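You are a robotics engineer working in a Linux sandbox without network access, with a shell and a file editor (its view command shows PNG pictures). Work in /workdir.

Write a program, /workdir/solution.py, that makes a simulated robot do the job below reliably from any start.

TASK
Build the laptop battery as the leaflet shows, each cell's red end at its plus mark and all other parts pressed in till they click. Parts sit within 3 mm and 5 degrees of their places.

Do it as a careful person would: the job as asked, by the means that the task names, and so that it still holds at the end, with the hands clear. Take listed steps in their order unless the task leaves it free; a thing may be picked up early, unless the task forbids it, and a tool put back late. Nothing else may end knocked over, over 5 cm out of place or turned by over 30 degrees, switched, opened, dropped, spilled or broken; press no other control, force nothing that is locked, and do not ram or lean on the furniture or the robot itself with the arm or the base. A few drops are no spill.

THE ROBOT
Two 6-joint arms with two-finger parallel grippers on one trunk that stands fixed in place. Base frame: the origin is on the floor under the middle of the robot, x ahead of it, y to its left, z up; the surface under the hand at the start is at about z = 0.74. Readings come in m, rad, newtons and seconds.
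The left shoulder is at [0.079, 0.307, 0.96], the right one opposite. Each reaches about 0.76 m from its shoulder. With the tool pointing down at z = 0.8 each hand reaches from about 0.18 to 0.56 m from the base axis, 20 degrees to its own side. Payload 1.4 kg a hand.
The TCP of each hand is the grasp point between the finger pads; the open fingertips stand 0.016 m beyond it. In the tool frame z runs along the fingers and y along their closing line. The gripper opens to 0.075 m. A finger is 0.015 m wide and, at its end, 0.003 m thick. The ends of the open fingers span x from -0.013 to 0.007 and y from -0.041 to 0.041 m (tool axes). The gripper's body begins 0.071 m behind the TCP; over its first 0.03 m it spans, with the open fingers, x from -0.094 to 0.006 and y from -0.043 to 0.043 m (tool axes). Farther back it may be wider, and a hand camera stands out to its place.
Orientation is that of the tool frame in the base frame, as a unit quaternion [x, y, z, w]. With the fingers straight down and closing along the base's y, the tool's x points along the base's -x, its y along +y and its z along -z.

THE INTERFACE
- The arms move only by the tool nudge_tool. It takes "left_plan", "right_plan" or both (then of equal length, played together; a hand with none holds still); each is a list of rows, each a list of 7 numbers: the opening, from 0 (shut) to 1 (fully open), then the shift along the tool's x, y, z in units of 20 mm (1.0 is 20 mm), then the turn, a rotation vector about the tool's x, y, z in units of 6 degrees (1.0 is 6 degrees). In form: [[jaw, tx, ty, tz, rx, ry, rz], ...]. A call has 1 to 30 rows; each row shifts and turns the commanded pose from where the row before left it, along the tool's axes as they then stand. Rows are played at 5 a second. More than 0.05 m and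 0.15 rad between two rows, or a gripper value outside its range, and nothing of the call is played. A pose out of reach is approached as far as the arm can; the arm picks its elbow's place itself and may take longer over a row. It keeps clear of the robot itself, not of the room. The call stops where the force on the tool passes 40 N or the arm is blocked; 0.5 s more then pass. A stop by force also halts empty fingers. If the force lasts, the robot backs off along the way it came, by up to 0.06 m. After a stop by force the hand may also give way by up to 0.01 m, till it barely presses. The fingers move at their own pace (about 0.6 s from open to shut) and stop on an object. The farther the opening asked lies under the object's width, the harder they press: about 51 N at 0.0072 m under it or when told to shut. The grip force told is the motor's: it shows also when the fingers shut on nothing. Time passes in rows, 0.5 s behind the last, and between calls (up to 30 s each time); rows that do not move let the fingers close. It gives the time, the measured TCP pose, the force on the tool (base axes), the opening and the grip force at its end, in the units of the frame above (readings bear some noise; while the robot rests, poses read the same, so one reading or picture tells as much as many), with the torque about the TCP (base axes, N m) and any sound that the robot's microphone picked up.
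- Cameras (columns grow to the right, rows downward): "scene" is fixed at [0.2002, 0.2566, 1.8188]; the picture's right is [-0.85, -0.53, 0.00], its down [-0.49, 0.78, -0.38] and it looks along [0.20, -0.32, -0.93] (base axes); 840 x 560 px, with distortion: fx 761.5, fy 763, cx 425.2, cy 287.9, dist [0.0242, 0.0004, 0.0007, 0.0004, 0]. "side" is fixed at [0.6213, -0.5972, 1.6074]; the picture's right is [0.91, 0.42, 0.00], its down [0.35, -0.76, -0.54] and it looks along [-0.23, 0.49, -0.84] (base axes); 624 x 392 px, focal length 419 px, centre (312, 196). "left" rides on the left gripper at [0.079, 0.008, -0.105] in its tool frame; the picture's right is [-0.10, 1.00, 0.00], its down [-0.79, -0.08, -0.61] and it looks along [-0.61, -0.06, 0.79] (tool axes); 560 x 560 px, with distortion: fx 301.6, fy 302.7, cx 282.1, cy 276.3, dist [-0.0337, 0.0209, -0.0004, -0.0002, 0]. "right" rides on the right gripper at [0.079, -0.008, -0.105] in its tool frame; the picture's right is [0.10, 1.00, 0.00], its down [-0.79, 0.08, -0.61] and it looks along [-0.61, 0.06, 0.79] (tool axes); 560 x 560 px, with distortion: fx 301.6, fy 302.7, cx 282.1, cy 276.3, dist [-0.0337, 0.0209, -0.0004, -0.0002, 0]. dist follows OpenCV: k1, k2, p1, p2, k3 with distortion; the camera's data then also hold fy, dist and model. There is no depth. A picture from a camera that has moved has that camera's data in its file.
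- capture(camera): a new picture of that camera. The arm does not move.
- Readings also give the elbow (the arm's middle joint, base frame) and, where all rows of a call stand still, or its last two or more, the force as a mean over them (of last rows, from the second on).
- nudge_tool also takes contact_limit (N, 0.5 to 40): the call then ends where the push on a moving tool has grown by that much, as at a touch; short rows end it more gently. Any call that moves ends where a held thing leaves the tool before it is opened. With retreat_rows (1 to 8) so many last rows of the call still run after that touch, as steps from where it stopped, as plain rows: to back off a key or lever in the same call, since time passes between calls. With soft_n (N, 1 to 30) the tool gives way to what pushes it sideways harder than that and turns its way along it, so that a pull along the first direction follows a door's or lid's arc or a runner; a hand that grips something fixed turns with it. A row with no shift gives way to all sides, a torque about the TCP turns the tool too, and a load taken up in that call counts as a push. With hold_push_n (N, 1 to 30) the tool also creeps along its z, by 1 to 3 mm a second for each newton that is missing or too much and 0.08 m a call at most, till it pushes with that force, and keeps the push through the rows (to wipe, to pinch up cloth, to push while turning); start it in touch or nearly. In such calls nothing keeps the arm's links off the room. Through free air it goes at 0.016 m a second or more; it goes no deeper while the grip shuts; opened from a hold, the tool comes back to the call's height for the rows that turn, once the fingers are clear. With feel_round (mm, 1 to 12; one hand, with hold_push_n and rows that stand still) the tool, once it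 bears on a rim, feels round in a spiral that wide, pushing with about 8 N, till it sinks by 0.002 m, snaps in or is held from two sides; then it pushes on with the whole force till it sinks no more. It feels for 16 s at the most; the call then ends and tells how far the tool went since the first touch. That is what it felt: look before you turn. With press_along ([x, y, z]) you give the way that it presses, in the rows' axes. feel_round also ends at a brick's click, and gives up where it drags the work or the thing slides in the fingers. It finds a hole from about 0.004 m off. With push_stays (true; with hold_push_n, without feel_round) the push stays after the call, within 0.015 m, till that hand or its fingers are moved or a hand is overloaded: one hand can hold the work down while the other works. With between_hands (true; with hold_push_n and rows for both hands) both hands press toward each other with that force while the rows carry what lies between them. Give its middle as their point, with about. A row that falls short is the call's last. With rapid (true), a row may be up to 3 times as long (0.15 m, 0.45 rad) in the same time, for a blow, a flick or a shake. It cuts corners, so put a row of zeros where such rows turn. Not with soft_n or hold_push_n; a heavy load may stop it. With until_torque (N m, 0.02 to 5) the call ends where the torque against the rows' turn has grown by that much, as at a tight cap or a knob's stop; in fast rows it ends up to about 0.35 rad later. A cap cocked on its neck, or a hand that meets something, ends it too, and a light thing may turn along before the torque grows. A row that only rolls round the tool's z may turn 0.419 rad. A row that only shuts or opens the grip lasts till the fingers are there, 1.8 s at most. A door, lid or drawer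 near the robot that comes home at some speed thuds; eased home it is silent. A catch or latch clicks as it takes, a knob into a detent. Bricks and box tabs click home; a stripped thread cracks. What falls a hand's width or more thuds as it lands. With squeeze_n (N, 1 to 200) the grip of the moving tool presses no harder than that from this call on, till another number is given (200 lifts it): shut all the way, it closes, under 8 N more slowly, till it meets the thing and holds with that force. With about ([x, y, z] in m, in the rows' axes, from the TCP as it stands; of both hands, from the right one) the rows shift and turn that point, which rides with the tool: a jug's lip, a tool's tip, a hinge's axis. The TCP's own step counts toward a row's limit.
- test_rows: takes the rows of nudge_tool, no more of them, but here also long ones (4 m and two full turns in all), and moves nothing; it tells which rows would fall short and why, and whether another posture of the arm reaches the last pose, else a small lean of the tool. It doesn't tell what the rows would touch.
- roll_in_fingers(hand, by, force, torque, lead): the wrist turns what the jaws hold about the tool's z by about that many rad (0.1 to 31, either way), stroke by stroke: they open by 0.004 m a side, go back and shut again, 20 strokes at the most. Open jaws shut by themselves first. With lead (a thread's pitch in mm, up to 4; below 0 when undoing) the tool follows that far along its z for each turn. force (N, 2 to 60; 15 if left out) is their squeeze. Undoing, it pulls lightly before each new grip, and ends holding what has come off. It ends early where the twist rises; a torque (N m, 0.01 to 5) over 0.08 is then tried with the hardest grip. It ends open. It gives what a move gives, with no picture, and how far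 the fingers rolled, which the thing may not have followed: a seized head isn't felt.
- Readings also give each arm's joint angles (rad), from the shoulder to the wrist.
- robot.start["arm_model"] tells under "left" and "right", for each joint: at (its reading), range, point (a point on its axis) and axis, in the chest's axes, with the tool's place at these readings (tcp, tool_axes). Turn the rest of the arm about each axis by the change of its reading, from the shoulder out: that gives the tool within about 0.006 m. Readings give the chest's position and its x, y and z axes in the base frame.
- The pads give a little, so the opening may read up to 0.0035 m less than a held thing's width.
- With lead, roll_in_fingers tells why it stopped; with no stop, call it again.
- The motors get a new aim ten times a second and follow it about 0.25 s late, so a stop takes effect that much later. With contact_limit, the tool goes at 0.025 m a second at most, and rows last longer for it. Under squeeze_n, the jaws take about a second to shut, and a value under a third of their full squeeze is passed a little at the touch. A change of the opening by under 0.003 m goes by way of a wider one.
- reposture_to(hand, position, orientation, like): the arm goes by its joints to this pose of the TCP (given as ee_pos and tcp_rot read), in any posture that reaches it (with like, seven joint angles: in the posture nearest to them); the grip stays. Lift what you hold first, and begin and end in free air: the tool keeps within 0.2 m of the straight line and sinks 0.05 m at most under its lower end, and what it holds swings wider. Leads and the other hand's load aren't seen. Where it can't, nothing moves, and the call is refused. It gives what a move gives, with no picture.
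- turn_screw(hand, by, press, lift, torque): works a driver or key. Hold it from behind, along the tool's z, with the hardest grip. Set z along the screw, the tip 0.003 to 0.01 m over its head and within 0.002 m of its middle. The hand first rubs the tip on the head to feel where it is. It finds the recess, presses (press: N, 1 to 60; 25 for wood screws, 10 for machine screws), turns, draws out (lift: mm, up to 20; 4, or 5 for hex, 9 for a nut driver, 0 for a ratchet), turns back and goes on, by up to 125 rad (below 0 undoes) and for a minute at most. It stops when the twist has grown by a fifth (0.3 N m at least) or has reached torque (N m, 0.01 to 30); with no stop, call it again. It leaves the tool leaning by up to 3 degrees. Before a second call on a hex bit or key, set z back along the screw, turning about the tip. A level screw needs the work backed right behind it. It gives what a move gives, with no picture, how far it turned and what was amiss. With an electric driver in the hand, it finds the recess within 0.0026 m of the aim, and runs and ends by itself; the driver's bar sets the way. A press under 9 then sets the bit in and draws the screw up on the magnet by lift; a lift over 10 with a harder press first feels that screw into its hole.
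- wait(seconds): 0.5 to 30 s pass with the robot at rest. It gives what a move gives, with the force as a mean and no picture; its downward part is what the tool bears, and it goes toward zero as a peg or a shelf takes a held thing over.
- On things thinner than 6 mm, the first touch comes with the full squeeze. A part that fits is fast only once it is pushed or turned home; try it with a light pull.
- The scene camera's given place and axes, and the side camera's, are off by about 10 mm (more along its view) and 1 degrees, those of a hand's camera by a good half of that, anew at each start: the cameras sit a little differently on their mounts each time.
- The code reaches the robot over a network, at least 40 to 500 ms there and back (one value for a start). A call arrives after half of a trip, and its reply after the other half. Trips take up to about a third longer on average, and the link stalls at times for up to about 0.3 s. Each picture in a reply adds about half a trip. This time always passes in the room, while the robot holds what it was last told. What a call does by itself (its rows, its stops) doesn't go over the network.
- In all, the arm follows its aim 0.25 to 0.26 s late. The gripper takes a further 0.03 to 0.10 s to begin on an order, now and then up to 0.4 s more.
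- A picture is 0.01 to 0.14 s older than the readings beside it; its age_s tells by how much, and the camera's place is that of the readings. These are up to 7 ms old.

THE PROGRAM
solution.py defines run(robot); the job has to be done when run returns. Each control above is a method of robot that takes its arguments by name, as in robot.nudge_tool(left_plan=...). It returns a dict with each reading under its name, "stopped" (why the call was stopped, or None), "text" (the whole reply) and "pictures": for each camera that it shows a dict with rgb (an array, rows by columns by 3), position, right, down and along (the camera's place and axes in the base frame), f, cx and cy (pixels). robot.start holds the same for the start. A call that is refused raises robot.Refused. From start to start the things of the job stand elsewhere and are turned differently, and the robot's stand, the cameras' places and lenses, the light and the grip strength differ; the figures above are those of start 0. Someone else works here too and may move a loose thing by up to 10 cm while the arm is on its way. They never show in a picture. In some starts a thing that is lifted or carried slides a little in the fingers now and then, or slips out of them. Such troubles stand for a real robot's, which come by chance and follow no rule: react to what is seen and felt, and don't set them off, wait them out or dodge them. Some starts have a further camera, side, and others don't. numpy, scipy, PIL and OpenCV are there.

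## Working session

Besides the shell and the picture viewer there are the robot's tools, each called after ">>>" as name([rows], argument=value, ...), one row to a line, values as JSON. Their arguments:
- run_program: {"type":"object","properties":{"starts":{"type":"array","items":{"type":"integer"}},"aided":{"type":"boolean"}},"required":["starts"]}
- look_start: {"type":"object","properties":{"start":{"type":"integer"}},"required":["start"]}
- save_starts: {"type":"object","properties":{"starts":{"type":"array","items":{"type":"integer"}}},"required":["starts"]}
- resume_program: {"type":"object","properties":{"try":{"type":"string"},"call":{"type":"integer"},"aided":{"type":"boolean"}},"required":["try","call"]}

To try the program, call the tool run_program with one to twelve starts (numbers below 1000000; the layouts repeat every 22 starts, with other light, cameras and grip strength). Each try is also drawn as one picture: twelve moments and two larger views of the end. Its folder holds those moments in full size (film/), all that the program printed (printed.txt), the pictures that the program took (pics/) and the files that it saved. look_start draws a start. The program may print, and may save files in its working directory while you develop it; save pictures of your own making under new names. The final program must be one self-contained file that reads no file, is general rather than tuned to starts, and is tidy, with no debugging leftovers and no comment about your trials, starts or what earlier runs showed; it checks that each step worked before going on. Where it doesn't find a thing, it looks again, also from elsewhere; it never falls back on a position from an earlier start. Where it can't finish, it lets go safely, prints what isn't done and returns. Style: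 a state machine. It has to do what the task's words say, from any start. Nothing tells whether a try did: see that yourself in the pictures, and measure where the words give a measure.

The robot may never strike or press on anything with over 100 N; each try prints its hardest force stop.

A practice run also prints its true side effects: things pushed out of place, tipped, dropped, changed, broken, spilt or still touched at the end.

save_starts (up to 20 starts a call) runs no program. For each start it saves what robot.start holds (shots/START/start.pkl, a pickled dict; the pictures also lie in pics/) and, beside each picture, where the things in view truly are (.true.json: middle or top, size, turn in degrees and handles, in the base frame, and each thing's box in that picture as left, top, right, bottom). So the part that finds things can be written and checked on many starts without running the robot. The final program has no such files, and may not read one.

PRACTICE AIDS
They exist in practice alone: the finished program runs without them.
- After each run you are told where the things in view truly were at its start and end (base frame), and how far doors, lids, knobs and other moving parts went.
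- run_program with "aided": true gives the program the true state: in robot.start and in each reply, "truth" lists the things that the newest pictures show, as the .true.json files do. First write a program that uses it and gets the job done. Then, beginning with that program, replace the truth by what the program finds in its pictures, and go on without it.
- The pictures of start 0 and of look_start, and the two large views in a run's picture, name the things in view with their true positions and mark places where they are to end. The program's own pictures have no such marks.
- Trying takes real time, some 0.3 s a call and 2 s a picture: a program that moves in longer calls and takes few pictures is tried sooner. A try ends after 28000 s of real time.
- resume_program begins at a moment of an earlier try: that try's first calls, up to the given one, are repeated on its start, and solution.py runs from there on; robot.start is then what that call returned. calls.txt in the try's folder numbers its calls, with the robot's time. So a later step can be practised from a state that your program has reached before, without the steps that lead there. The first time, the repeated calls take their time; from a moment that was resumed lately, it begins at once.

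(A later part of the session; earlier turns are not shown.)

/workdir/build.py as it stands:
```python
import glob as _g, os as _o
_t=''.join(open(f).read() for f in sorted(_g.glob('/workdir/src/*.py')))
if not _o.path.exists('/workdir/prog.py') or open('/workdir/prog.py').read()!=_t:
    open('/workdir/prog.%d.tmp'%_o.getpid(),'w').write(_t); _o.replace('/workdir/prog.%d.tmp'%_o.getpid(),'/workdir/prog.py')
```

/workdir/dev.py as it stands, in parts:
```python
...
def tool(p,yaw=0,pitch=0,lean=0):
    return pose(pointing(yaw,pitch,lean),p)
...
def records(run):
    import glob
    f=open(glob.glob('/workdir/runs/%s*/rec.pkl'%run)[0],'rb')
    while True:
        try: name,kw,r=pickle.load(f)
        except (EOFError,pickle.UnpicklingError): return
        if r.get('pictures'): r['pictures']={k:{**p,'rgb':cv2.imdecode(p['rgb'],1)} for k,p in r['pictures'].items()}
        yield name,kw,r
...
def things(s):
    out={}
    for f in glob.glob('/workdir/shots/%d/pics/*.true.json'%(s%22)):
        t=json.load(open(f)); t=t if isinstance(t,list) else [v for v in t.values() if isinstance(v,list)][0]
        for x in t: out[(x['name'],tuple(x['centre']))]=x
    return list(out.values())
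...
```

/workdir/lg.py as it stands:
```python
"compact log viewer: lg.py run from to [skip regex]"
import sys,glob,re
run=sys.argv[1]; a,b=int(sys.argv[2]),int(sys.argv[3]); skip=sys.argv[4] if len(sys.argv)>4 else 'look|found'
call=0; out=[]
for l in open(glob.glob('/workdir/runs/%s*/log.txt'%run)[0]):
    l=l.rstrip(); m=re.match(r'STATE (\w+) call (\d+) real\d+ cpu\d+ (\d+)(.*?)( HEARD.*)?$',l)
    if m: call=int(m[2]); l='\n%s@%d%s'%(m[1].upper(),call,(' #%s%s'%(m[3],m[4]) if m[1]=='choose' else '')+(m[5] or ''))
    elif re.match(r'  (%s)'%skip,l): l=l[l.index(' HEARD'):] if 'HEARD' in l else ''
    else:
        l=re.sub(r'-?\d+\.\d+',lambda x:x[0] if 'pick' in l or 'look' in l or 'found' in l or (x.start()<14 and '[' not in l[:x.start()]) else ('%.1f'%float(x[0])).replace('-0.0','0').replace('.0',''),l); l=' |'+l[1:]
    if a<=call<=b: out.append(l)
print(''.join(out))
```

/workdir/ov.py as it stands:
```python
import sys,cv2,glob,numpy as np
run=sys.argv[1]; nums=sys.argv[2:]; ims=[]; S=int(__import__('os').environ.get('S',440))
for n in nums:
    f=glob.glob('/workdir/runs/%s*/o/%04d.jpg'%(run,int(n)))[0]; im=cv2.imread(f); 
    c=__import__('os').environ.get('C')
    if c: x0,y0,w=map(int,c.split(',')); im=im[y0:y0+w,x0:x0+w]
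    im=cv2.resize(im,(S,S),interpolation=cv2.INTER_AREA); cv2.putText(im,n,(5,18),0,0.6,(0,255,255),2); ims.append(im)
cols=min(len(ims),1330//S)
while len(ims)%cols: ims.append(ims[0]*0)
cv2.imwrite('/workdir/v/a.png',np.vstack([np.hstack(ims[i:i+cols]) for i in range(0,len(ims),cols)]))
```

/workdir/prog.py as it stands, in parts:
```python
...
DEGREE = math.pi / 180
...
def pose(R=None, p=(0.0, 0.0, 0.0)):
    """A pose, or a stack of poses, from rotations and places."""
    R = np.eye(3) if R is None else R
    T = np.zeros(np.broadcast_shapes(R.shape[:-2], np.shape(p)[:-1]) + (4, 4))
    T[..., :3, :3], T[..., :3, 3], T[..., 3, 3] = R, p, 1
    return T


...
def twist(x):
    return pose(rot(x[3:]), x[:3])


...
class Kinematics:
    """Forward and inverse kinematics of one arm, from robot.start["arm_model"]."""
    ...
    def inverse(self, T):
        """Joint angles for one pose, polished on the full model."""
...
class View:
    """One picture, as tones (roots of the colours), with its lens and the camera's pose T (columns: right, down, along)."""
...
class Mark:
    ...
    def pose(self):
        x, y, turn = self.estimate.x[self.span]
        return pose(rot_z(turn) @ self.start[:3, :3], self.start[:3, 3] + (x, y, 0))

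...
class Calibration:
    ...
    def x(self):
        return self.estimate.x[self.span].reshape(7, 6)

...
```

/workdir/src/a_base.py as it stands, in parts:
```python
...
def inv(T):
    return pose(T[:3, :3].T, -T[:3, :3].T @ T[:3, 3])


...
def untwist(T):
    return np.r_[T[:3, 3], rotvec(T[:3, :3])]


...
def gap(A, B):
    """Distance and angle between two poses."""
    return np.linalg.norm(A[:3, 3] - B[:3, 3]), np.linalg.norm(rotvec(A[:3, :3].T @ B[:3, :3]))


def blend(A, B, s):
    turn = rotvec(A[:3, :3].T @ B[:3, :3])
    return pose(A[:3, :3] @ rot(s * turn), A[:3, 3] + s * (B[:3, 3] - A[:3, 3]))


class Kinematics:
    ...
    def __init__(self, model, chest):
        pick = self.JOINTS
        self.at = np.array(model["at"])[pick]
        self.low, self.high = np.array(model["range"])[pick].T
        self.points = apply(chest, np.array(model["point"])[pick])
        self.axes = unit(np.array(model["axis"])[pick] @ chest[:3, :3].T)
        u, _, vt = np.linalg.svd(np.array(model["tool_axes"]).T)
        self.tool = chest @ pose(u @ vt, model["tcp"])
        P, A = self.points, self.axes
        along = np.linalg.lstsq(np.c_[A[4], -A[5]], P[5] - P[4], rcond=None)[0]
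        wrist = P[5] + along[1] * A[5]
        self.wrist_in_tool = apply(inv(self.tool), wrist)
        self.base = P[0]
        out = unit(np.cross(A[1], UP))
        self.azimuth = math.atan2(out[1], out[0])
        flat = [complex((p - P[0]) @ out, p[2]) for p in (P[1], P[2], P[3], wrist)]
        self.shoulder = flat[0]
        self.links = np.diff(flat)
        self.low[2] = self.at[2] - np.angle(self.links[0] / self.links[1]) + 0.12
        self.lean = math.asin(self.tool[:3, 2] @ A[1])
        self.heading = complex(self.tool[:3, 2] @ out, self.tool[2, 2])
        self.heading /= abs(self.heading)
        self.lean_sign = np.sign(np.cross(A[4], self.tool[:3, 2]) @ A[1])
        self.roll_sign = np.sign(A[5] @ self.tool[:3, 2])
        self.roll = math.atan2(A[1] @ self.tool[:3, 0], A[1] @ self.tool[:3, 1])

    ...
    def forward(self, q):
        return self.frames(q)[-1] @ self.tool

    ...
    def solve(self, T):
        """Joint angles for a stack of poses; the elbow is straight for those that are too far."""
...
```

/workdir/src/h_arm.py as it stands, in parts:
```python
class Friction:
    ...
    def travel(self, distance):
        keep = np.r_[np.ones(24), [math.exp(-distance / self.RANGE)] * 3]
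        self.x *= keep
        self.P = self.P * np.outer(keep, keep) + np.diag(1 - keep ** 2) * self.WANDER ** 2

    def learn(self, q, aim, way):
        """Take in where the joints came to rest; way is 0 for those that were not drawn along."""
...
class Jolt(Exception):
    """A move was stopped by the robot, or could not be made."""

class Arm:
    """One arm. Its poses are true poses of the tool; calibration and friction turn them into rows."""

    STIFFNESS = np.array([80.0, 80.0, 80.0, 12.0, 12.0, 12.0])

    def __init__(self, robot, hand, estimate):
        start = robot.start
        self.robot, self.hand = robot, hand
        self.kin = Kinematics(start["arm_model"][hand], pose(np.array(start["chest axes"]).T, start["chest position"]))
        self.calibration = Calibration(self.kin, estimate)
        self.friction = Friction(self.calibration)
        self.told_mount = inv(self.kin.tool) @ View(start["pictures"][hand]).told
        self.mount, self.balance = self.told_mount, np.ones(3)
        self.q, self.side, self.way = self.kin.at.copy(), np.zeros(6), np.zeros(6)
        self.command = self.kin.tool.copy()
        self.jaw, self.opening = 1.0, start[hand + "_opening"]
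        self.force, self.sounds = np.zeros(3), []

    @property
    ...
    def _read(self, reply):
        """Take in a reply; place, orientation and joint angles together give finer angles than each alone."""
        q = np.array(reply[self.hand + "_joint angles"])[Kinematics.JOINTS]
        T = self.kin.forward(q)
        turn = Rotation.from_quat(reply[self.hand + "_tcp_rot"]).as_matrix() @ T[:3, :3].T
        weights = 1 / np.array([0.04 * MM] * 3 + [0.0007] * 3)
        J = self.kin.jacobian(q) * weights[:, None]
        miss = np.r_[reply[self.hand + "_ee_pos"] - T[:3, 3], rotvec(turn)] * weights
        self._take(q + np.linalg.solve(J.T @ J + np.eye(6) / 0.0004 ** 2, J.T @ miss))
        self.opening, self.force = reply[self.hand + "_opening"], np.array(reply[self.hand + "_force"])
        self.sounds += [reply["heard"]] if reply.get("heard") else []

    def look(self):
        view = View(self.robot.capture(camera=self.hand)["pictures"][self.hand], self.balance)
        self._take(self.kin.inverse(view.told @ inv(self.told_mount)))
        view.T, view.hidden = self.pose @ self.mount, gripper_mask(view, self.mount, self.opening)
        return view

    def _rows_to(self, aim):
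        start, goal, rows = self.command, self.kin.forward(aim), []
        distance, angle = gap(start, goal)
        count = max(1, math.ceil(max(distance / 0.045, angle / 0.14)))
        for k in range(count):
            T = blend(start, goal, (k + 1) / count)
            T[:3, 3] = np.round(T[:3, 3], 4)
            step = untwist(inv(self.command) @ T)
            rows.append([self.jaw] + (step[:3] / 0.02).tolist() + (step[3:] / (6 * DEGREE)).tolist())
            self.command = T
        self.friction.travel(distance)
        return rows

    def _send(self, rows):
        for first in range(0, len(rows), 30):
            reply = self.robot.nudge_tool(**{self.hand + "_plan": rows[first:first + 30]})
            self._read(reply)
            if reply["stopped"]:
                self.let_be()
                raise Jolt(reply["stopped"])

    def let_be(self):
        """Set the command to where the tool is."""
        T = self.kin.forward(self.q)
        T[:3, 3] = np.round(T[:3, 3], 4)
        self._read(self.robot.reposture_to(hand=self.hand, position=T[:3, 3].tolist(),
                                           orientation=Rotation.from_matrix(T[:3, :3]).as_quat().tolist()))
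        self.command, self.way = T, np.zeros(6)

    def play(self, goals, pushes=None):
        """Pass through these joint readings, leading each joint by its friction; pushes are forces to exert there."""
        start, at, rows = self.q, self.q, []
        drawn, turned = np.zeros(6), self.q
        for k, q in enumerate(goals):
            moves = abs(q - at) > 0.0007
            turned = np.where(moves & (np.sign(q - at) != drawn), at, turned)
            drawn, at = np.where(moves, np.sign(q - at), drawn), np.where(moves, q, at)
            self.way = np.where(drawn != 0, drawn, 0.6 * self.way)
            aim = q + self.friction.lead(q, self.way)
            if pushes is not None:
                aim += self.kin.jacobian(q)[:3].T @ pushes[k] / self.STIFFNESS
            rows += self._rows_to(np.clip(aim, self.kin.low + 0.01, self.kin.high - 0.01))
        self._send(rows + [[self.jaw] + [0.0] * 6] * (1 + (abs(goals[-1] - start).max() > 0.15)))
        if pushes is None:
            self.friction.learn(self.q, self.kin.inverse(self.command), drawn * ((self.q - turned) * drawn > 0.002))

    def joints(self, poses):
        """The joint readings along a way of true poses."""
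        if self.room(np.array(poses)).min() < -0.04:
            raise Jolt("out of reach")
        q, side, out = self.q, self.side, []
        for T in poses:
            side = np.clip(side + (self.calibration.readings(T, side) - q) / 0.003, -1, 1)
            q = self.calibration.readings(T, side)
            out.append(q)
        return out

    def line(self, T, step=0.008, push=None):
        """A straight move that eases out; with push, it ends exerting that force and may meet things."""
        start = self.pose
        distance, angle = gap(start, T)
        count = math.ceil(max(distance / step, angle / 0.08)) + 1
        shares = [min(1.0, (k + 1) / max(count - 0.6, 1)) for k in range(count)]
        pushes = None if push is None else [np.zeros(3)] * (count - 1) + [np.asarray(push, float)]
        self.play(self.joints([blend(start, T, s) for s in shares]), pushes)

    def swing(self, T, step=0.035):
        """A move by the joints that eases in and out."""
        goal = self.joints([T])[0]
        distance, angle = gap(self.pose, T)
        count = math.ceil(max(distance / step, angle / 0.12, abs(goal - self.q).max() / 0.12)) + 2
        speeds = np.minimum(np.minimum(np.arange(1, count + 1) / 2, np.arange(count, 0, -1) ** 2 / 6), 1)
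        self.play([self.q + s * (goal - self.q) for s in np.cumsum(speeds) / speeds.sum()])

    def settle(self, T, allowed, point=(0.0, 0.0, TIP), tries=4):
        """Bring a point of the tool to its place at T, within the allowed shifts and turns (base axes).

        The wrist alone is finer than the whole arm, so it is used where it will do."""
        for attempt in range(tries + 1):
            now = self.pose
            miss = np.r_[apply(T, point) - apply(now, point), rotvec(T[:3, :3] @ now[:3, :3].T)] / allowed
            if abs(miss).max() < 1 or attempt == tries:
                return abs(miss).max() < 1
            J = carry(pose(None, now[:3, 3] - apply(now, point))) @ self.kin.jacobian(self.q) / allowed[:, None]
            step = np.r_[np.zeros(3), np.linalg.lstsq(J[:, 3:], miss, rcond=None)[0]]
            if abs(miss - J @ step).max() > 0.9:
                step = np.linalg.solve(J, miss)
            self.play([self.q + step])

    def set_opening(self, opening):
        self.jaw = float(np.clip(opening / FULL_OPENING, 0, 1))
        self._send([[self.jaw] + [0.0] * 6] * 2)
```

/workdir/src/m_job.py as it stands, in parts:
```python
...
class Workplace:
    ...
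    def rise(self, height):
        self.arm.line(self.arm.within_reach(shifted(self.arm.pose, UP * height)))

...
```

View /workdir/start0/pics/000_scene.png

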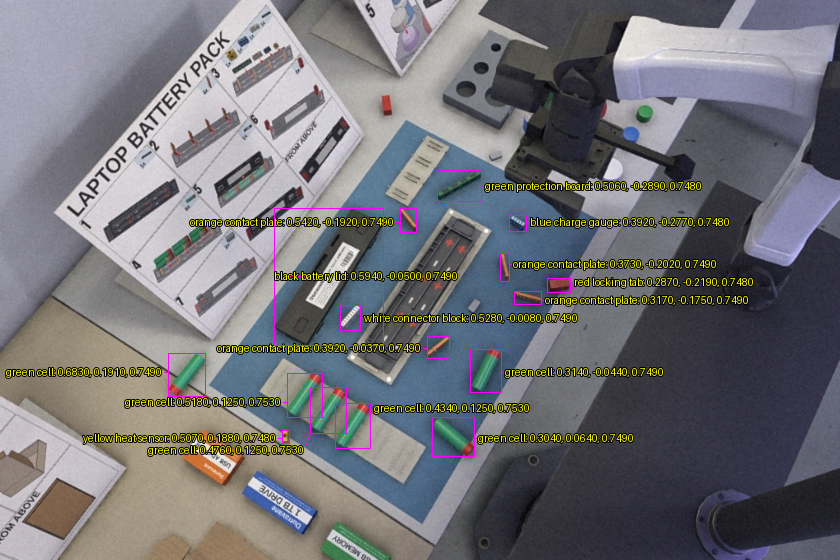

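```bash
cd /workdir; python3 lg.py 024_start3 404 565 'look|found|hold|locate' | grep -v "APPROACH\|CARRY\|TICK\|RELEASE"; echo; python3 lg.py 024_start4 345 547 'look|found|hold|locate' | grep -v "APPROACH\|CARRY\|TICK\|RELEASE"
```

```text
CHOOSE@404 #8 cell | pick left 4 direct [0.376 0.270 0.752] yaw -91 tilt 0 toolyaw -91 open 30.0 w 18.0 along 0
GRIP@406 | gripped 0.0167 [0.4 0 0.4 0 0 -0.1]
INSERT@418 | settled [-0.5 -0.4 17.9 0.1 0.2 0] F [0.7 -0.2 -0.4] | lowered [0.5 0.4 15.8 0.1 0 -0.4] F [-2.1 1 2.7] | rub [0 0.7 0] [-0.5 0.2 15.9 -0.1 -0.1 -0.1] F [-2.6 1.3 2.5] | rub [0 1.1 0] [-5.9 -3 11.3 -0.8 0.8 0] F [0.5 -0.3 -0.1] HEARD pop, pop | lowered [-0.6 0.9 10.9 -0.1 0 0.1] F [2.1 -1.5 -0.1] | lowered [-0.3 0.3 5.8 -0.1 0 0] F [-2.4 2.9 0]
CHECK@430 | inspect 0.49 [1 0 -2.2 0 1.2 -0.5]
CHOOSE@431 #9 cell | pick left 0 direct [0.460 0.269 0.752] yaw -91 tilt 0 toolyaw -91 open 30.0 w 18.0 along -0
GRIP@433 | gripped 0.0167 [0 0.2 0.1 0.4 0 0]
INSERT@445 | settled [0.2 -0.3 19.3 0 0 0.1] F [0.7 0.9 -0.1] | lowered [-0.2 -0.1 11.5 -0.2 0.2 -0.1] F [-0.1 0.1 -1] | lowered [-2 -1.8 4.3 -0.4 0.5 0] F [-1.5 1.9 -0.1]
CHECK@453 | inspect 0.495 [-0.3 0.4 -1.9 0 0.8 -0.3]
CHOOSE@454 #10 cell | pick left 12.8 direct [0.418 0.270 0.752] yaw -91 tilt 0 toolyaw -91 open 30.0 w 18.0 along 0
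GRIP@457 | gripped 0.0167 [0.1 0.2 -0.5 0.5 0.2 0.2]
INSERT@469 | settled [-0.2 1.6 17.8 0 0.1 -0.1] F [0.6 -0.4 -0.8] | lowered [-0.8 -0.2 10.5 -0.1 0.1 -0.1] F [0.2 -0.7 -0.4] | lowered [-1 -0.6 6.4 -0.3 0.3 -0.2] F [-0.1 -0.4 0.5]
CHECK@479 | inspect 0.517 [-0.5 -0.3 -2.6 0 0.6 0.1]
CHOOSE@480 #11 cell | pick left 0 direct [0.237 0.284 0.749] yaw 41 tilt 0 toolyaw 41 open 30.0 w 18.0 along 0
GRIP@482 | gripped 0.0167 [-0.8 0.3 0 -0.1 0 0.1]
INSERT@492 | settled [-0.3 -0.5 18.2 0 0.2 -0.2] F [-1.8 2.4 0.6] | lowered [0.7 0.1 12.2 0.1 0.1 0] F [0.6 -1.9 0.3] | lowered [-0.1 -0.2 7.5 -0.1 0.2 -0.1] F [0.2 0.1 0.5]
CHECK@500 | inspect 0.558 [0.3 -0.5 -1.5 0 1.7 -0.1]
CHOOSE@501 #12 cell | pick left 12 direct [0.312 0.322 0.749] yaw 86 tilt 6 toolyaw -94 open 30.0 w 18.0 along -0
GRIP@503 | gripped 0.0169 [0.3 0 -0.1 0.5 -0.1 -0.1]
INSERT@514 | settled [-1.3 0.4 19 0.1 0.6 -0.1] F [-1.3 -0.4 -1.1] | lowered [-1.3 -0.8 10.3 0.1 0.5 -0.1] F [-0.4 -0.2 -0.3] | lowered [-1.5 0.3 6.4 0.1 0.5 0] F [0.3 -0.5 0.6] HEARD pop
CHECK@524 | inspect 0.502 [-1.8 -0.4 0.2 0 0.3 -0.3]
CHOOSE@525 #13 cell | pick left 16.5 direct [0.568 0.234 0.749] yaw 26 tilt 30 toolyaw 26 open 30.0 w 18.0 along 0
GRIP@529 | gripped 0.0165 [-0.9 -0.7 -0.3 -0.1 0 0.3]
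SET_DOWN@535 | lowered [-0.8 -1.6 -1.1 -0.3 0.1 -0.1] F [-0.5 1.7 4.9] | opened
CHOOSE@543 #13 cell | pick left 0 direct [0.311 0.089 0.749] yaw -91 tilt 0 toolyaw -91 open 30.0 w 18.0 along 0
GRIP@546 | gripped 0.0167 [-0.3 -0.6 -0.5 0 0 0.1]
INSERT@556 | settled [-0.1 -0.4 19.6 0.1 -0.1 -0.1] F [0.3 -0.1 -0.1] | lowered [0.5 0.2 12.8 0.1 -0.1 -0.1] F [0.8 1.2 1.1] HEARD pop | lowered [0.2 0 7.6 0.1 -0.1 -0.1] F [0.7 0 0.4]
CHECK@565 | inspect 0.52 [0 -0.2 -1.4 0 1.8 -0.1]


CHOOSE@345 #8 cell | pick right 6.38 direct [0.305 0.077 0.749] yaw 76 tilt 0 toolyaw 76 open 30.0 w 18.0 along 0
GRIP@347 | gripped 0.0166 [-1.1 -0.2 -1.2 0.1 -0.2 -0.3]
INSERT@359 | settled [0.5 0.3 19.5 0.1 -0.5 -0.1] F [0.3 -1 -0.1] | lowered [1.1 0.5 15.8 0.3 -0.5 0.1] F [-1.1 0.6 3.5] | rub [0 0.7 0] [1.1 0.9 15.5 0.1 -0.5 0] F [-2.1 -0.2 3.7] | rub [0 1.1 0] [-0.2 -2 11.3 -0.7 0 0.4] F [0.3 0.2 0.1] | lowered [0.5 -0.2 9.8 -0.3 -0.1 0.2] F [1.3 0.5 -0.8] HEARD pop | lowered [0.2 -0.8 7.1 -0.3 -0.1 0.1] F [-0.6 -0.4 -0.1]
CHECK@372 | inspect 0.428 [2.5 0 -4.1 0 0.5 0.3]
CHOOSE@373 #9 cell | pick right 16.5 direct [0.441 0.150 0.751] yaw -91 tilt 30 toolyaw 89 open 30.0 w 18.0 along 0
GRIP@375 | gripped 0.0166 [0.4 -0.1 0.2 0.1 -0.1 -0.1]
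SET_DOWN@383 | lowered [0.6 1.2 -2.3 0.1 -0.1 -0.2] F [0.9 0.1 1.8] | opened
CHOOSE@389 #9 cell | pick right 0 direct [0.382 -0.050 0.749] yaw -90 tilt 0 toolyaw -270 open 30.0 w 18.0 along 0
GRIP@391 | gripped 0.0166 [-0.1 -0.3 -0.4 0.1 -0.1 0]
INSERT@399 | settled [-0.3 0.9 18 0.3 0.3 -0.2] F [1.5 0.6 -0.6] | lowered [0.4 -0.5 11.2 -0.2 -0.1 -0.1] F [-0.7 -1.6 0.7] | lowered [0.3 -0.3 7.4 -0.1 0 0.1] F [-0.2 0 0.3]
CHECK@409 | inspect 0.517 [0.6 0.4 -1.2 0 -1.8 0.1]
CHOOSE@410 #10 cell | pick left 19.4 direct [0.526 0.175 0.752] yaw -91 tilt 12 toolyaw -91 open 30.0 w 18.0 along -0
GRIP@413 | gripped 0.0166 [-0.4 0.3 -0.5 -0.1 0 0]
INSERT@426 | settled [-0.5 1.9 18.7 -0.6 -0.3 0.1] F [-1.8 1.7 -0.5] | lowered [-1.5 1 11.9 -0.4 0 0.4] F [0.9 -0.6 0.2] HEARD pop | lowered [-1.6 -0.5 4.3 -0.2 0 -0.2] F [0.6 -1 1.2]
CHECK@435 | inspect 0.649 [-0.5 -0.3 -1.7 0 0.3 0.2]
CHOOSE@436 #11 cell | pick left 8.27 direct [0.476 0.130 0.750] yaw 87 tilt 6 toolyaw 87 open 30.0 w 18.0 along -0
GRIP@438 | gripped 0.0169 [0.3 0 -0.4 0 0.1 0.1]
SET_DOWN@446 | JOLT stopped in row 1 (left hand): the held thing left the tool; the commanded pose is now the measured one
RECOVER@448
SEARCH@448
CHOOSE@453 #11 cell | pick left 6.6 direct [0.503 0.128 0.750] yaw 80 tilt 12 toolyaw 80 open 30.0 w 18.0 along -0
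GRIP@455 | gripped 0.0169 [0.6 -1.1 0 0.4 -0.2 0.1]
INSERT@467 | settled [0.2 -1 18.9 -0.1 0.1 -0.1] F [-2.6 3.1 -0.1] | lowered [0.1 -0.8 11.8 -0.1 0 -0.1] F [-1 0.8 0.2] | lowered [-1 -1 5.1 0 0.1 0] F [-0.3 0.1 0.9]
CHECK@477 | inspect 0.627 [-2.1 0.3 -0.7 0 1.1 0]
CHOOSE@478 #12 cell | pick left 22.1 direct [0.300 0.188 0.749] yaw 108 tilt 0 toolyaw -262 open 34.7 w 18.0 along -0
GRIP@480 | gripped 0.0169 [-0.9 -0.8 0.5 -0.1 0 0]
SET_DOWN@486 | lowered [0.9 -0.6 1.2 0 -0.1 -0.1] F [-0.8 0.4 3] | opened
CHOOSE@492 #12 cell | pick left 6.83 direct [0.379 -0.050 0.749] yaw -90 tilt 0 toolyaw -90 open 30.0 w 18.0 along 0
GRIP@494 | gripped 0.0169 [-0.6 0 1.1 -0.1 0 0]
INSERT@507 | settled [0.3 0.3 21 -0.1 0.1 -0.1] F [-1.3 2.1 -0.8] | lowered [-0.9 -1.3 10.8 -0.3 0.3 0.2] F [-1.7 1.8 0.5] | lowered [0.3 0.3 7.5 0 0 0] F [1.8 -1.5 0.1]
CHECK@517 | inspect 0.449 [0.4 -0.5 -1.4 0 1.4 0.1]
CHOOSE@518 #13 cell | pick left 38.4 direct [0.673 0.161 0.749] yaw 46 tilt 30 toolyaw -137 open 30.0 w 18.0 along -0
GRIP@522 | gripped 0.0169 [-0.7 -1.2 0.6 0.2 -0.3 0.1]
INSERT@537 | settled [-0.1 -0.1 18.4 0.1 0.2 0] F [0.4 0.7 -1.5] | lowered [-0.3 -0.6 12.7 -0.2 0.3 0] F [-0.9 0.3 0.7] | lowered [-0.4 -0.8 9.1 -0.3 0.4 0] F [-0.2 -0.7 0.4]
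CHECK@547 | inspect 0.608 [-0.8 -0.4 -1 0 -0.4 -0.2]
```

```bash
cd /workdir; cat > t16.py <<'E'
exec(open('dev.py').read())
run=sys.argv[1]; a,b=int(sys.argv[2]),int(sys.argv[3])
last={}
for i,(n,kw,r) in enumerate(records(run)):
    if i>b: break
    if r.get('heard') and i>=a: print(i,n,'HEARD',repr(r['heard']))
    if n!='capture' or i<a: continue
    T=[t for t in r.get('truth',[]) if 'cell' not in t['name'] and 'lid' not in t['name'] and 'tab' not in t['name'] and t['centre'][2]>0.755]
    out=[]
    for t in sorted(T,key=lambda t:('plate' not in t['name'],t['centre'][1])):
        out.append('%s %d,%d,%d y%d t%d'%(t['name'].split()[-1][:3],*(np.round(np.array(t['centre'])*1000)-[400,0,750]),t['yaw']%180-90*(t['yaw']%180>45)-90*(t['yaw']%180>135),t['tilt']))
    s=' | '.join(out)
    if s!=last.get('s'): print(i,s)
    last['s']=s
E
export OMP_NUM_THREADS=1; python3 t16.py 024_start3 400 650
```

```text
401 nudge_tool HEARD 'snap'
406 pla 5,-58,8 y0 t0 | pla 5,14,8 y-1 t0 | pla 5,85,8 y0 t0 | pla 5,157,8 y0 t0 | sen 31,-41,8 y0 t0 | gau 31,-3,8 y0 t0 | blo 31,43,8 y0 t0 | boa 31,113,7 y0 t0
426 nudge_tool HEARD 'pop, pop'
431 pla 5,-58,8 y0 t0 | pla 5,14,8 y1 t0 | pla 5,86,8 y0 t0 | pla 5,157,8 y0 t0 | sen 31,-40,8 y0 t0 | gau 31,-2,8 y0 t0 | blo 31,44,8 y0 t0 | boa 31,114,7 y0 t0
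454 pla 5,-58,8 y0 t0 | pla 4,14,8 y0 t0 | pla 5,86,8 y0 t0 | pla 5,157,8 y0 t0 | sen 31,-40,8 y0 t0 | gau 31,-2,8 y0 t0 | blo 31,44,8 y0 t0 | boa 31,114,7 y0 t0
480 pla 4,-58,8 y0 t0 | pla 4,14,8 y0 t0 | pla 4,86,8 y0 t0 | pla 4,157,8 y0 t0 | sen 31,-40,8 y0 t0 | gau 31,-2,8 y0 t0 | blo 31,44,8 y0 t0 | boa 31,114,7 y0 t0
501 pla 5,-58,8 y0 t0 | pla 5,14,8 y0 t0 | pla 4,86,8 y0 t0 | pla 4,157,8 y0 t0 | sen 32,-40,8 y0 t0 | gau 31,-2,8 y0 t0 | blo 31,44,8 y0 t0 | boa 31,114,7 y0 t0
522 nudge_tool HEARD 'pop'
562 nudge_tool HEARD 'pop'
566 pla 5,-58,8 y0 t0 | pla 5,14,8 y0 t0 | pla 4,86,8 y2 t0 | pla 4,157,8 y0 t0 | sen 32,-40,8 y0 t0 | gau 31,-2,8 y0 t0 | blo 31,44,8 y0 t0 | boa 31,114,7 y0 t0
585 nudge_tool HEARD 'snap'
586 nudge_tool HEARD 'snap'
596 nudge_tool HEARD 'pop, pop'
598 pla 4,-57,8 y0 t0 | pla 5,14,8 y0 t0 | pla 4,86,8 y2 t0 | pla 4,159,8 y0 t11 | sen 32,-40,8 y0 t0 | gau 31,-2,8 y0 t0 | blo 31,44,8 y0 t0 | boa 31,114,7 y0 t0
599 nudge_tool HEARD 'snap'
601 nudge_tool HEARD 'snap'
606 nudge_tool HEARD 'pop'
607 nudge_tool HEARD 'pop'
616 pla 6,-58,9 y2 t0 | pla 6,13,9 y-1 t0 | pla 6,84,8 y0 t0 | pla 5,157,9 y0 t2 | sen 32,-41,8 y0 t0 | gau 32,-3,8 y0 t0 | blo 32,43,8 y0 t0 | boa 32,113,7 y0 t0
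631 pla 6,-57,9 y0 t5 | pla 5,13,9 y-1 t0 | pla 6,84,8 y0 t0 | pla 5,157,9 y0 t0 | sen 32,-41,8 y0 t0 | gau 32,-3,8 y0 t0 | blo 32,43,8 y0 t0 | boa 32,113,7 y0 t0
648 pla 6,-58,9 y0 t0 | pla 6,14,9 y0 t0 | pla 6,85,8 y0 t0 | pla 5,157,9 y0 t0 | sen 32,-40,8 y0 t0 | gau 32,-2,8 y0 t0 | blo 32,44,8 y0 t0 | boa 32,114,7 y0 t0
```

```bash
cd /workdir; export OMP_NUM_THREADS=1; python3 ov.py 024_start3 584 652 658; cat > t17.py <<'E'
exec(open('dev.py').read())
for run in sys.argv[1:]:
    A={}; ms=[]
    for i,(n,kw,r) in enumerate(records(run)):
        if n=='start':
            for h in ('left','right'):
                k=Kinematics(r["arm_model"][h], pose(np.array(r["chest axes"]).T, r["chest position"])); A[h]=[k,k.tool.copy(),0]
            t=r['clock']; continue
        if n=='capture':
            if r.get('heard'): print('capture heard',i)
        if n=='reposture_to': A[kw['hand']][1]=pose(Rotation.from_quat(kw['orientation']).as_matrix(),kw['position'])
        if n=='nudge_tool':
            h=[x for x in kw if x.endswith('_plan')][0][:-5]; k=A[h][0]
            for row in kw[h+'_plan']: A[h][1]=A[h][1]@twist(np.r_[np.array(row[1:4])*0.02,np.array(row[4:])*6*DEGREE])
            q=np.array(r[h+'_joint angles'])[Kinematics.JOINTS]; m=(k.inverse(A[h][1])-q)*1e3
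            ms.append((i,len(kw[h+'_plan']),abs(m).max(),abs(m).argmax(),q[2],r['clock']-t-0.2*len(kw[h+'_plan']),np.linalg.norm(r[h+'_force']),m))
        t=r.get('clock',t)
    a=np.array([m[2] for m in ms]); print(run,len(ms),np.percentile(a,[50,90,99]))
    for m in sorted(ms,key=lambda m:-m[2])[:6]: print('   %d rows %d miss %.0f j%d elbow %.2f extra %.1f F %.1f'%m[:7],m[7].round())
E
python3 t17.py 024_start0 024_start3 024_start4 024_start6
```

```text
024_start0 367 [16.5109 31.6483 69.9325]
   387 rows 17 miss 158 j2 elbow 0.35 extra 0.6 F 1.5 [  3. -71. 158. -85.   9.   4.]
   389 rows 4 miss 125 j2 elbow 0.43 extra 2.0 F 2.7 [  3. -79. 125. -76.   0.  -3.]
   518 rows 15 miss 85 j2 elbow 0.41 extra 2.2 F 0.9 [  7. -29.  85. -51.   6.   1.]
   343 rows 17 miss 75 j2 elbow 0.52 extra 0.7 F 3.0 [  6.  51. -75.  30.  -9. -13.]
   501 rows 17 miss 67 j2 elbow 0.54 extra 2.2 F 2.5 [  1. -32.  67. -37.   6.   2.]
   301 rows 5 miss 60 j3 elbow 1.13 extra 0.1 F 1.1 [ -4. -37. -35.  60.  -0.   2.]
024_start3 692 [17.5082 28.2544 52.8121]
   242 rows 3 miss 69 j3 elbow 1.06 extra 0.7 F 4.9 [  1.   3.  20. -69.  13.   7.]
   645 rows 3 miss 65 j3 elbow 1.49 extra 0.7 F 5.7 [-14.  14.   9. -65.  22.   8.]
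   625 rows 3 miss 63 j3 elbow 1.49 extra 0.6 F 3.7 [-14.   9.  18. -63.  13.  -1.]
   574 rows 2 miss 59 j2 elbow 0.68 extra 0.6 F 3.7 [ -2. -49.  59. -38.  -1.  10.]
   624 rows 3 miss 56 j3 elbow 1.50 extra 0.8 F 3.2 [-11.  18.   7. -56.   7.   4.]
   579 rows 5 miss 56 j2 elbow 0.48 extra 1.6 F 5.5 [ -2. -18.  56. -27.   2.   4.]
024_start4 798 [ 19.2682  44.2354 135.8678]
   994 rows 4 miss 210 j2 elbow 0.31 extra 1.9 F 1.7 [  -2.  -96.  210. -102.    2.    8.]
   820 rows 17 miss 169 j2 elbow 0.34 extra 2.1 F 1.1 [ -6. -77. 169. -39. -12.   4.]
   992 rows 16 miss 146 j2 elbow 0.37 extra 0.7 F 1.1 [ -1. -84. 146. -79.   6.  22.]
   965 rows 17 miss 146 j2 elbow 0.31 extra 2.2 F 1.2 [ -8. -63. 146. -78. -14.   9.]
   915 rows 4 miss 145 j2 elbow 0.39 extra 2.3 F 3.5 [  1. -95. 145. -79.  -2.  12.]
   749 rows 15 miss 145 j2 elbow 0.42 extra 0.7 F 1.3 [ -0. -62. 145. -68. -13.   0.]
024_start6 272 [15.3563 28.1892 48.8612]
   226 rows 16 miss 70 j2 elbow 1.85 extra 1.1 F 2.0 [  5. -11. -70.   0. -10.  -6.]
   187 rows 3 miss 57 j3 elbow 0.89 extra 0.6 F 6.4 [  7.  32.  -2.  57. -25.  -3.]
   185 rows 3 miss 50 j3 elbow 0.86 extra 0.6 F 4.9 [-10.  34.  -1.  50.   9.   0.]
   184 rows 3 miss 48 j3 elbow 0.87 extra 0.6 F 5.4 [-9. 37. -9. 48.  8. -4.]
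   211 rows 3 miss 46 j1 elbow 0.84 extra 0.6 F 6.4 [-4. 46.  9.  6. -7. -1.]
   158 rows 3 miss 45 j1 elbow 0.72 extra 0.6 F 5.4 [ -2.  45.   0. -18.   9.   1.]
```

View /workdir/v/a.png

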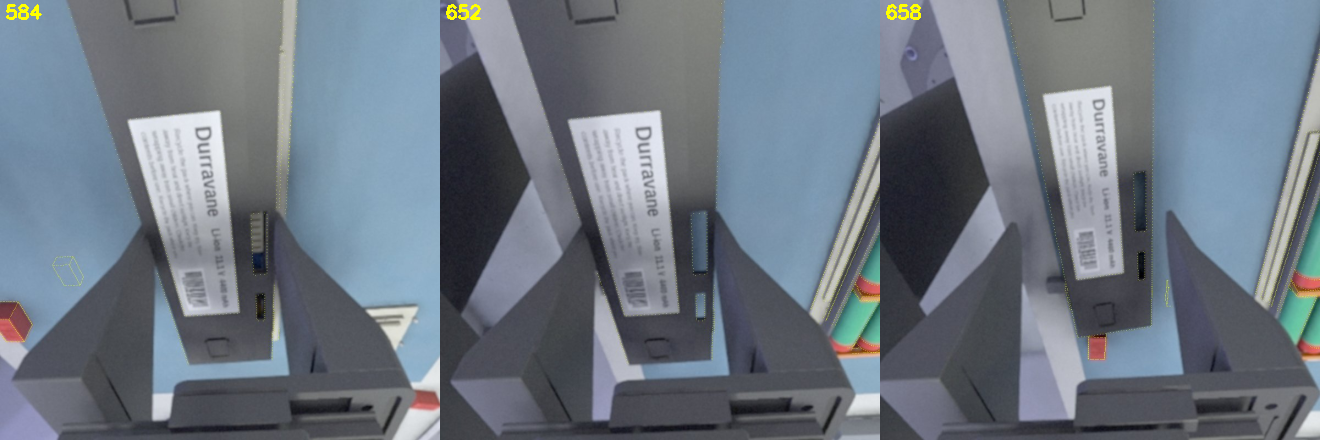

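```bash
cd /workdir
python3 - <<'E'
import re
p='/workdir/src/h_arm.py'; s=open(p).read()
s=s.replace('''class Arm:
    """One arm.''','''class Ear:
    """Counts the parts that were heard to snap in and to pop loose."""

    def __init__(self):
        self.snaps = self.pops = 0

    def hear(self, reply):
        heard = reply.get("heard") or ""
        self.snaps, self.pops = self.snaps + heard.count("snap"), self.pops + heard.count("pop")

    @property
    def fast(self):
        return self.snaps - self.pops


class Arm:
    """One arm.''')
s=s.replace('''    def __init__(self, robot, hand, estimate):
        start = robot.start
        self.robot, self.hand = robot, hand
''','''    def __init__(self, robot, hand, estimate, ear):
        start = robot.start
        self.robot, self.hand, self.ear = robot, hand, ear
''')
s=s.replace('''        self.force, self.sounds = np.zeros(3), []
''','''        self.force = np.zeros(3)
''')
s=s.replace('''        self.sounds += [reply["heard"]] if reply.get("heard") else []
''','''        self.ear.hear(reply)
''')
s=s.replace('''        view = View(self.robot.capture(camera=self.hand)["pictures"][self.hand], self.balance)
''','''        reply = self.robot.capture(camera=self.hand)
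        self.ear.hear(reply)
        view = View(reply["pictures"][self.hand], self.balance)
''')
a=s.index('    def _rows_to'); b=s.index('    def let_be')
s=s[:a]+'''    def _rows_to(self, aim):
        """Rows from the present command to these joint angles; the straighter the elbow, the shorter they are."""
        start, goal, rows = self.command, self.kin.forward(aim), []
        distance, angle = gap(start, goal)
        elbows = self.kin.solve(start)[2], aim[2]
        bend = max(min(elbows) - self.kin.straight, 0.15)
        count = math.ceil(max(distance / min(0.045, 0.06 * bend), angle / 0.14, abs(elbows[1] - elbows[0]) / (0.16 * bend), 0.5))
        for k in range(count):
            T = blend(start, goal, (k + 1) / count)
            T[:3, 3] = np.round(T[:3, 3], 4)
            step = untwist(inv(self.command) @ T)
            rows.append([self.jaw] + (step[:3] / 0.02).tolist() + (step[3:] / (6 * DEGREE)).tolist())
            self.command = T
        self.friction.travel(distance)
        return rows

    def _send(self, rows, **options):
        """Play rows; false if they were cut short only because a thing that was let go stayed behind."""
        for first in range(0, len(rows), 30):
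            reply = self.robot.nudge_tool(**{self.hand + "_plan": rows[first:first + 30]}, **options)
            self._read(reply)
            if reply["stopped"]:
                self.let_be()
                if self.jaw > 0 and "left the tool" in reply["stopped"]:
                    return False
                raise Jolt(reply["stopped"])
        return True

'''+s[b:]
a=s.index('        self._send(rows + [[self.jaw]'); b=s.index('    def joints')
s=s[:a]+'''        if not self._send(rows + [[self.jaw] + [0.0] * 6] * (1 + (abs(goals[-1] - start).max() > 0.15))):
            return False
        distance, angle = gap(self.kin.forward(self.q), self.kin.forward(goals[-1]))
        if distance > 0.016 or angle > 0.08:
            say("  astray", distance * 1e3, angle * 57.3, self.q[2])
            self.let_be()
            return False
        if pushes is None:
            self.friction.learn(self.q, self.kin.inverse(self.command), drawn * ((self.q - turned) * drawn > 0.002))
        return True

'''+s[b:]
s=s.replace('''leading each joint by its friction; pushes are forces to exert there."""''','''leading each joint by its friction; pushes are forces to exert there.

        False if the arm ends far from the last of them."""''')
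a=s.index('    def line(self'); b=s.index('    def settle')
s=s[:a]+'''    def line(self, T, step=0.008, push=None):
        """A straight move that eases out; with push, it ends exerting that force and may meet things."""
        for _ in range(2):
            start = self.pose
            distance, angle = gap(start, T)
            count = math.ceil(max(distance / step, angle / 0.08)) + 1
            shares = [min(1.0, (k + 1) / max(count - 0.6, 1)) for k in range(count)]
            pushes = None if push is None else [np.zeros(3)] * (count - 1) + [np.asarray(push, float)]
            if self.play(self.joints([blend(start, T, s) for s in shares]), pushes) or push is not None:
                return
        raise Jolt("the arm does not get to its goal")

    def swing(self, T, step=0.035):
        """A move by the joints that eases in and out."""
        goal = self.joints([T])[0]
        distance, angle = gap(self.pose, T)
        count = math.ceil(max(distance / step, angle / 0.12, abs(goal - self.q).max() / 0.12)) + 2
        speeds = np.minimum(np.minimum(np.arange(1, count + 1) / 2, np.arange(count, 0, -1) ** 2 / 6), 1)
        if not self.play([self.q + s * (goal - self.q) for s in np.cumsum(speeds) / speeds.sum()]):
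            self.line(T, 0.015)

'''+s[b:]
s=s[:s.index('    def set_opening')]+'''    def set_opening(self, opening, squeeze=200):
        self.jaw = float(np.clip(opening / FULL_OPENING, 0, 1))
        self._send([[self.jaw] + [0.0] * 6] * 2, squeeze_n=squeeze)
'''
open(p,'w').write(s)
p='/workdir/src/a_base.py'; s=open(p).read()
s=s.replace('''        self.low[2] = self.at[2] - np.angle(self.links[0] / self.links[1]) + 0.12
''','''        self.straight = self.at[2] - np.angle(self.links[0] / self.links[1])
        self.low[2] = self.straight + 0.19
''')
open(p,'w').write(s)
E
cat src/c_track.py | sed -n 1,204p
```

```text
# ---------------------------------------------------------------- model fitting

COLOURS = {
    "tray": (70, 68, 70), "rim": (92, 90, 100), "jig": (185, 180, 168), "plus": (215, 85, 70), "minus": (205, 200, 200),
    "orange": (205, 124, 68), "steel": (120, 140, 145), "board": (64, 120, 90), "chip": (62, 62, 58),
    "white": (225, 224, 222), "gold": (140, 112, 75), "blue": (65, 100, 160), "lamp": (185, 215, 195),
    "yellow": (198, 165, 62), "green": (64, 160, 116), "red": (180, 64, 60), "lid": (54, 53, 54), "hole": (18, 22, 30),
    "label": (212, 214, 215), "grey": (136, 137, 146), "mat": (80, 110, 138),
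}
SIDE_SHADE = np.array([0.46, 0.50, 0.62])


class Shape:
    """Boxes (colour, x0, x1, y0, y1, z0, z1), in mm; if round, the rods along x that fill them."""

    def __init__(self, solids, round_=False, spacing=1.5):
        box = np.array([s[1:] for s in solids], float).reshape(-1, 3, 2) * MM
        self.low, self.high = box.min(2), box.max(2)
        self.colours = np.array([COLOURS[s[0]] for s in solids], float)
        self.round = round_
        self.least, self.most = self.low.min(0), self.high.max(0)
        self.size = self.most - self.least
        self.corners = np.array([[x, y, z] for x in (0, 1) for y in (0, 1) for z in (0, 1)]) * self.size + self.least
        rows = []
        for i, size in enumerate(self.high - self.low):
            for axis in np.nonzero(size > 1.2 * MM)[0]:
                b, c = (axis + 1) % 3, (axis + 2) % 3
                n = max(1, round(size[axis] / MM / spacing))
                for u in (0, 1)[int(size[b] < 0.3 * MM):]:
                    for w in (0, 1)[int(size[c] < 0.3 * MM):]:
                        rows += [(i, axis, *np.roll([(k + 0.5) / n, u, w], axis)) for k in range(n)]
        rows = np.array(rows)
        self.solid, self.axis, self.share = rows[:, 0].astype(int), rows[:, 1].astype(int), rows[:, 2:]
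        self.points = self.low[self.solid] + self.share * (self.high - self.low)[self.solid]

    def edges(self, eye):
        """Points on the edges and outlines as seen from eye, and the edges' directions."""
        if not self.round:
            return self.points, np.eye(3)[self.axis]
        points, ways = [], []
        a = np.linspace(0, 2 * math.pi, 40, endpoint=False)
        for low, high in zip(self.low, self.high):
            r = high[1]
            for x in (low[0], high[0]):
                points.append(np.c_[x + 0 * a, r * np.cos(a), r * np.sin(a)])
                ways.append(np.c_[0 * a, -np.sin(a), np.cos(a)])
            xs = np.arange(low[0] + MM, high[0] - 0.5 * MM, 2 * MM)
            for side in (-1, 1):
                b = math.atan2(eye[2], eye[1]) + side * math.acos(min(1.0, r / math.hypot(eye[1], eye[2])))
                points.append(np.c_[xs, 0 * xs + r * math.cos(b), 0 * xs + r * math.sin(b)])
                ways.append(np.tile([1.0, 0.0, 0.0], (len(xs), 1)))
        return np.vstack(points), np.vstack(ways)

    def cast(self, eye, rays):
        """Distance (in ray lengths), solid and axis of the face that each ray meets first."""
        rays = np.where(abs(rays) < 1e-9, 1e-9, rays).astype(np.float32)
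        low, high = (self.low - eye).astype(np.float32), (self.high - eye).astype(np.float32)
        enter, leave = [], []
        for k in range(1 if self.round else 3):
            a, b = low[:, k] / rays[:, k:k + 1], high[:, k] / rays[:, k:k + 1]
            enter.append(np.minimum(a, b))
            leave.append(np.maximum(a, b))
        if self.round:
            a = (rays[:, 1:].astype(float) ** 2).sum(1)[:, None]
            b = (rays[:, 1:] @ eye[1:])[:, None]
            square = b * b - a * (eye[1:] @ eye[1:] - self.high[:, 1] ** 2)
            root = np.sqrt(np.maximum(square, 0))
            enter.append((-b - root) / a)
            leave.append(np.where(square > 0, (root - b) / a, -1))
        near, far = enter[0], leave[0]
        for a, b in zip(enter[1:], leave[1:]):
            near, far = np.maximum(near, a), np.minimum(far, b)
        near = np.where((far >= near) & (near > 0), near, np.inf)
        rows, solid = np.arange(len(rays)), near.argmin(1)
        return near[rows, solid], solid, np.argmax([e[rows, solid] for e in enter], 0)


def cast(view, bodies, sights):
    """For lines of sight of a view: depth, number of the face met (-1: none) and its likely colour."""
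    depth, face, colour = np.full(len(sights), np.inf), np.full(len(sights), -1), np.zeros((len(sights), 3))
    for number, (shape, T) in enumerate(bodies):
        D = inv(T) @ view.T
        eye, rays = D[:3, 3], sights @ D[:3, :3].T
        safe = np.where(abs(rays) < 1e-9, 1e-9, rays)
        a, b = (shape.least - eye) / safe, (shape.most - eye) / safe
        k = np.nonzero(np.minimum(a, b).max(1) <= np.maximum(a, b).min(1))[0]
        if not len(k):
            continue
        t, solid, axis = shape.cast(eye, rays[k])
        first = t < depth[k]
        k, t, solid, axis = k[first], t[first], solid[first], axis[first]
        facing = rays[k, axis] < 0
        level = np.maximum(T[2, axis] * np.where(facing, 1, -1), 0)
        if shape.round:
            normal = unit((eye + t[:, None] * rays[k]) * [0, 1, 1] + 1e-9)
            level = np.where(axis == 1, np.sqrt(np.maximum(normal @ T[2, :3], 0)), level)
            facing |= axis == 1
        depth[k], face[k] = t, number * 1000 + solid * 6 + axis * 2 + facing
        colour[k] = shape.colours[solid] * (SIDE_SHADE + level[:, None] * (1 - SIDE_SHADE))
    return depth, face, colour


PROFILE = np.arange(-2.75, 2.8, 0.5)


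def edge_matches(view, moving, others, reach, learn, most=700):
    """Match the colour profiles across the visible model edges with the picture.

    Gives the edge points, their normals in the picture, and each one's candidate shifts and their merits."""
    bodies = moving + others
    points, ways = [], []
    for shape, T in moving:
        P, W = shape.edges(apply(inv(T), view.T[:3, 3]))
        points.append(apply(T, P))
        ways.append(W @ T[:3, :3].T)
    points, ways = np.vstack(points), np.vstack(ways)
    C = apply(inv(view.T), points)
    uv = view.pixels(C)
    k = np.nonzero((C[:, 2] > 0.03) & view.clear(uv))[0]
    k = k[np.random.default_rng(0).permutation(len(k))[:5 * most]]
    k = k[cast(view, bodies, C[k] / C[k, 2:])[0] > C[k, 2] - 0.4 * MM]
    along = view.project(points[k] + 1e-4 * ways[k]) - uv[k]
    along /= np.maximum(np.linalg.norm(along, axis=1, keepdims=True), 1e-9)
    k, along = k[:most], along[:most]
    if len(k) < 6:
        return None
    points, uv, normal = points[k], uv[k], np.c_[-along[:, 1], along[:, 0]]
    spots = uv[:, None] + PROFILE[:, None] * normal[:, None]
    _, face, colour = cast(view, bodies, view.sights(spots.reshape(-1, 2)))
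    face, colour = face.reshape(len(k), -1), np.sqrt(colour.reshape(len(k), -1, 3) + 4)

    steps = int(2 * reach) + 1
    offsets = np.arange(-steps - 5.5, steps + 6) * 0.5
    seen = 0
    for side in (-1, 0, 1):
        at = (uv[:, None] + side * along[:, None] + offsets[:, None] * normal[:, None]).astype(np.float32)
        seen = seen + cv2.remap(view.tone, at[..., 0], at[..., 1], cv2.INTER_LINEAR,
                                borderMode=cv2.BORDER_REPLICATE) / 3
    here = seen[:, steps:steps + len(PROFILE)]
    if learn:
        padded = np.pad(face, ((0, 0), (2, 2)), mode="edge")
        core = (padded[:, :-4] == face) & (padded[:, 4:] == face) & (padded[:, 3:-1] == face)
        for f in np.unique(face[core]):
            if f >= 0 and (core & (face == f)).sum() >= 6:
                colour[face == f] = np.median(here[core & (face == f)], 0)
    behind = np.where((PROFILE < 0)[None, :, None], seen[:, None, 0], seen[:, None, -1])
    if learn:
        behind = np.where((PROFILE < 0)[None, :, None], here[:, None, 0], here[:, None, -1])
    colour = np.where((face < 0)[..., None], behind, colour)
    model = (colour + 0.5 * (np.r_["1", colour[:, :1], colour[:, :-1]] + np.r_["1", colour[:, 1:], colour[:, -1:]])) / 2
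    model -= model.mean(1, keepdims=True)
    energy = (model ** 2).sum((1, 2))
    real = (energy > 1.5) & (abs(colour[:, 5] - colour[:, 6]).sum(1) > 0.4)
    if real.sum() < 6:
        return None
    windows = np.lib.stride_tricks.sliding_window_view(seen[real], len(PROFILE), axis=1)
    windows = windows - windows.mean(3, keepdims=True)
    product = np.einsum("nsck,nkc->ns", windows, model[real])
    energy = energy[real, None]
    match = product / np.sqrt(energy * ((windows ** 2).sum((2, 3)) + 0.6 + 0.04 * energy))
    a, b, c = product[:, :-2], product[:, 1:-1], product[:, 2:]
    shift = 0.5 * (np.arange(1 - steps, steps) + np.clip(0.5 * (a - c) / np.minimum(a - 2 * b + c, -1e-6), -1, 1))
    merit = np.where((b > a) & (b >= c), np.clip((match[:, 1:-1] - 0.45) / 0.45, 0, 1) ** 2, 0)
    best = np.argsort(-merit, 1)[:, :4]
    return points[real], normal[real], np.take_along_axis(shift, best, 1), np.take_along_axis(merit, best, 1)


def fit_motion(view, moving, others, frame, spread, reaches, gain=1.0):
    """The rigid motion of the moving bodies that lays their edges on the picture's.

    spread is its prior covariance (shift, turn) in the axes of frame. Gives the motion, the share of
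    edge points that match, and the information matrix of the picture alone."""
    x, prior = np.zeros(6), np.linalg.inv(spread)
    share, information, back = 0.0, np.zeros((6, 6)), inv(frame)
    for turn, reach in enumerate(reaches):
        M = frame @ twist(x) @ back
        found = edge_matches(view, [(s, M @ T) for s, T in moving], others, reach, turn > 0 and reach < 4)
        if found is None:
            return M, 0.0, np.zeros((6, 6))
        points, normal, shift, merit = found
        local, uv = apply(inv(M @ frame), points), view.project(points)
        J = np.stack([((view.project(apply(frame @ twist(x + 1e-5 * e), local)) - uv) * normal).sum(1) / 1e-5
                      for e in np.eye(6)], 1)
        expected = np.zeros(len(J))
        if reach >= 4:
            grid = np.mgrid[-reach:reach + 0.1, -reach:reach + 0.1].reshape(2, -1)
            table = np.arange(-1.5 * reach, 1.5 * reach + 0.6, 0.5)
            votes = (merit[..., None] * np.exp(-0.5 * ((shift[..., None] - table) / (0.8 + reach / 8)) ** 2)).max(1)
            index = np.round((normal @ grid - table[0]) * 2).astype(int)
            score = np.take_along_axis(votes, index, 1).sum(0) * (1 - 0.08 * (grid ** 2).sum(0) / reach ** 2)
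            expected = normal @ grid[:, score.argmax()]
        for width in np.geomspace(max(reach / 3, 0.9), 0.6, 8):
            weight = merit * np.exp(-0.5 * ((shift - expected[:, None]) / width) ** 2)
            weight /= weight.sum(1, keepdims=True) + 0.15
            total = weight.sum(1)
            scale = gain / max(width, 0.8) ** 2
            information = scale * (J * total[:, None]).T @ J
            step = np.linalg.solve(information + prior, scale * J.T @ (weight * shift).sum(1) - prior @ x)
            expected = J @ step
        x += step
        share = ((merit > 0.25) & (abs(shift - expected[:, None]) < 1.0)).any(1).sum() / max(len(merit), 40)
    return frame @ twist(x) @ back, share, information
```

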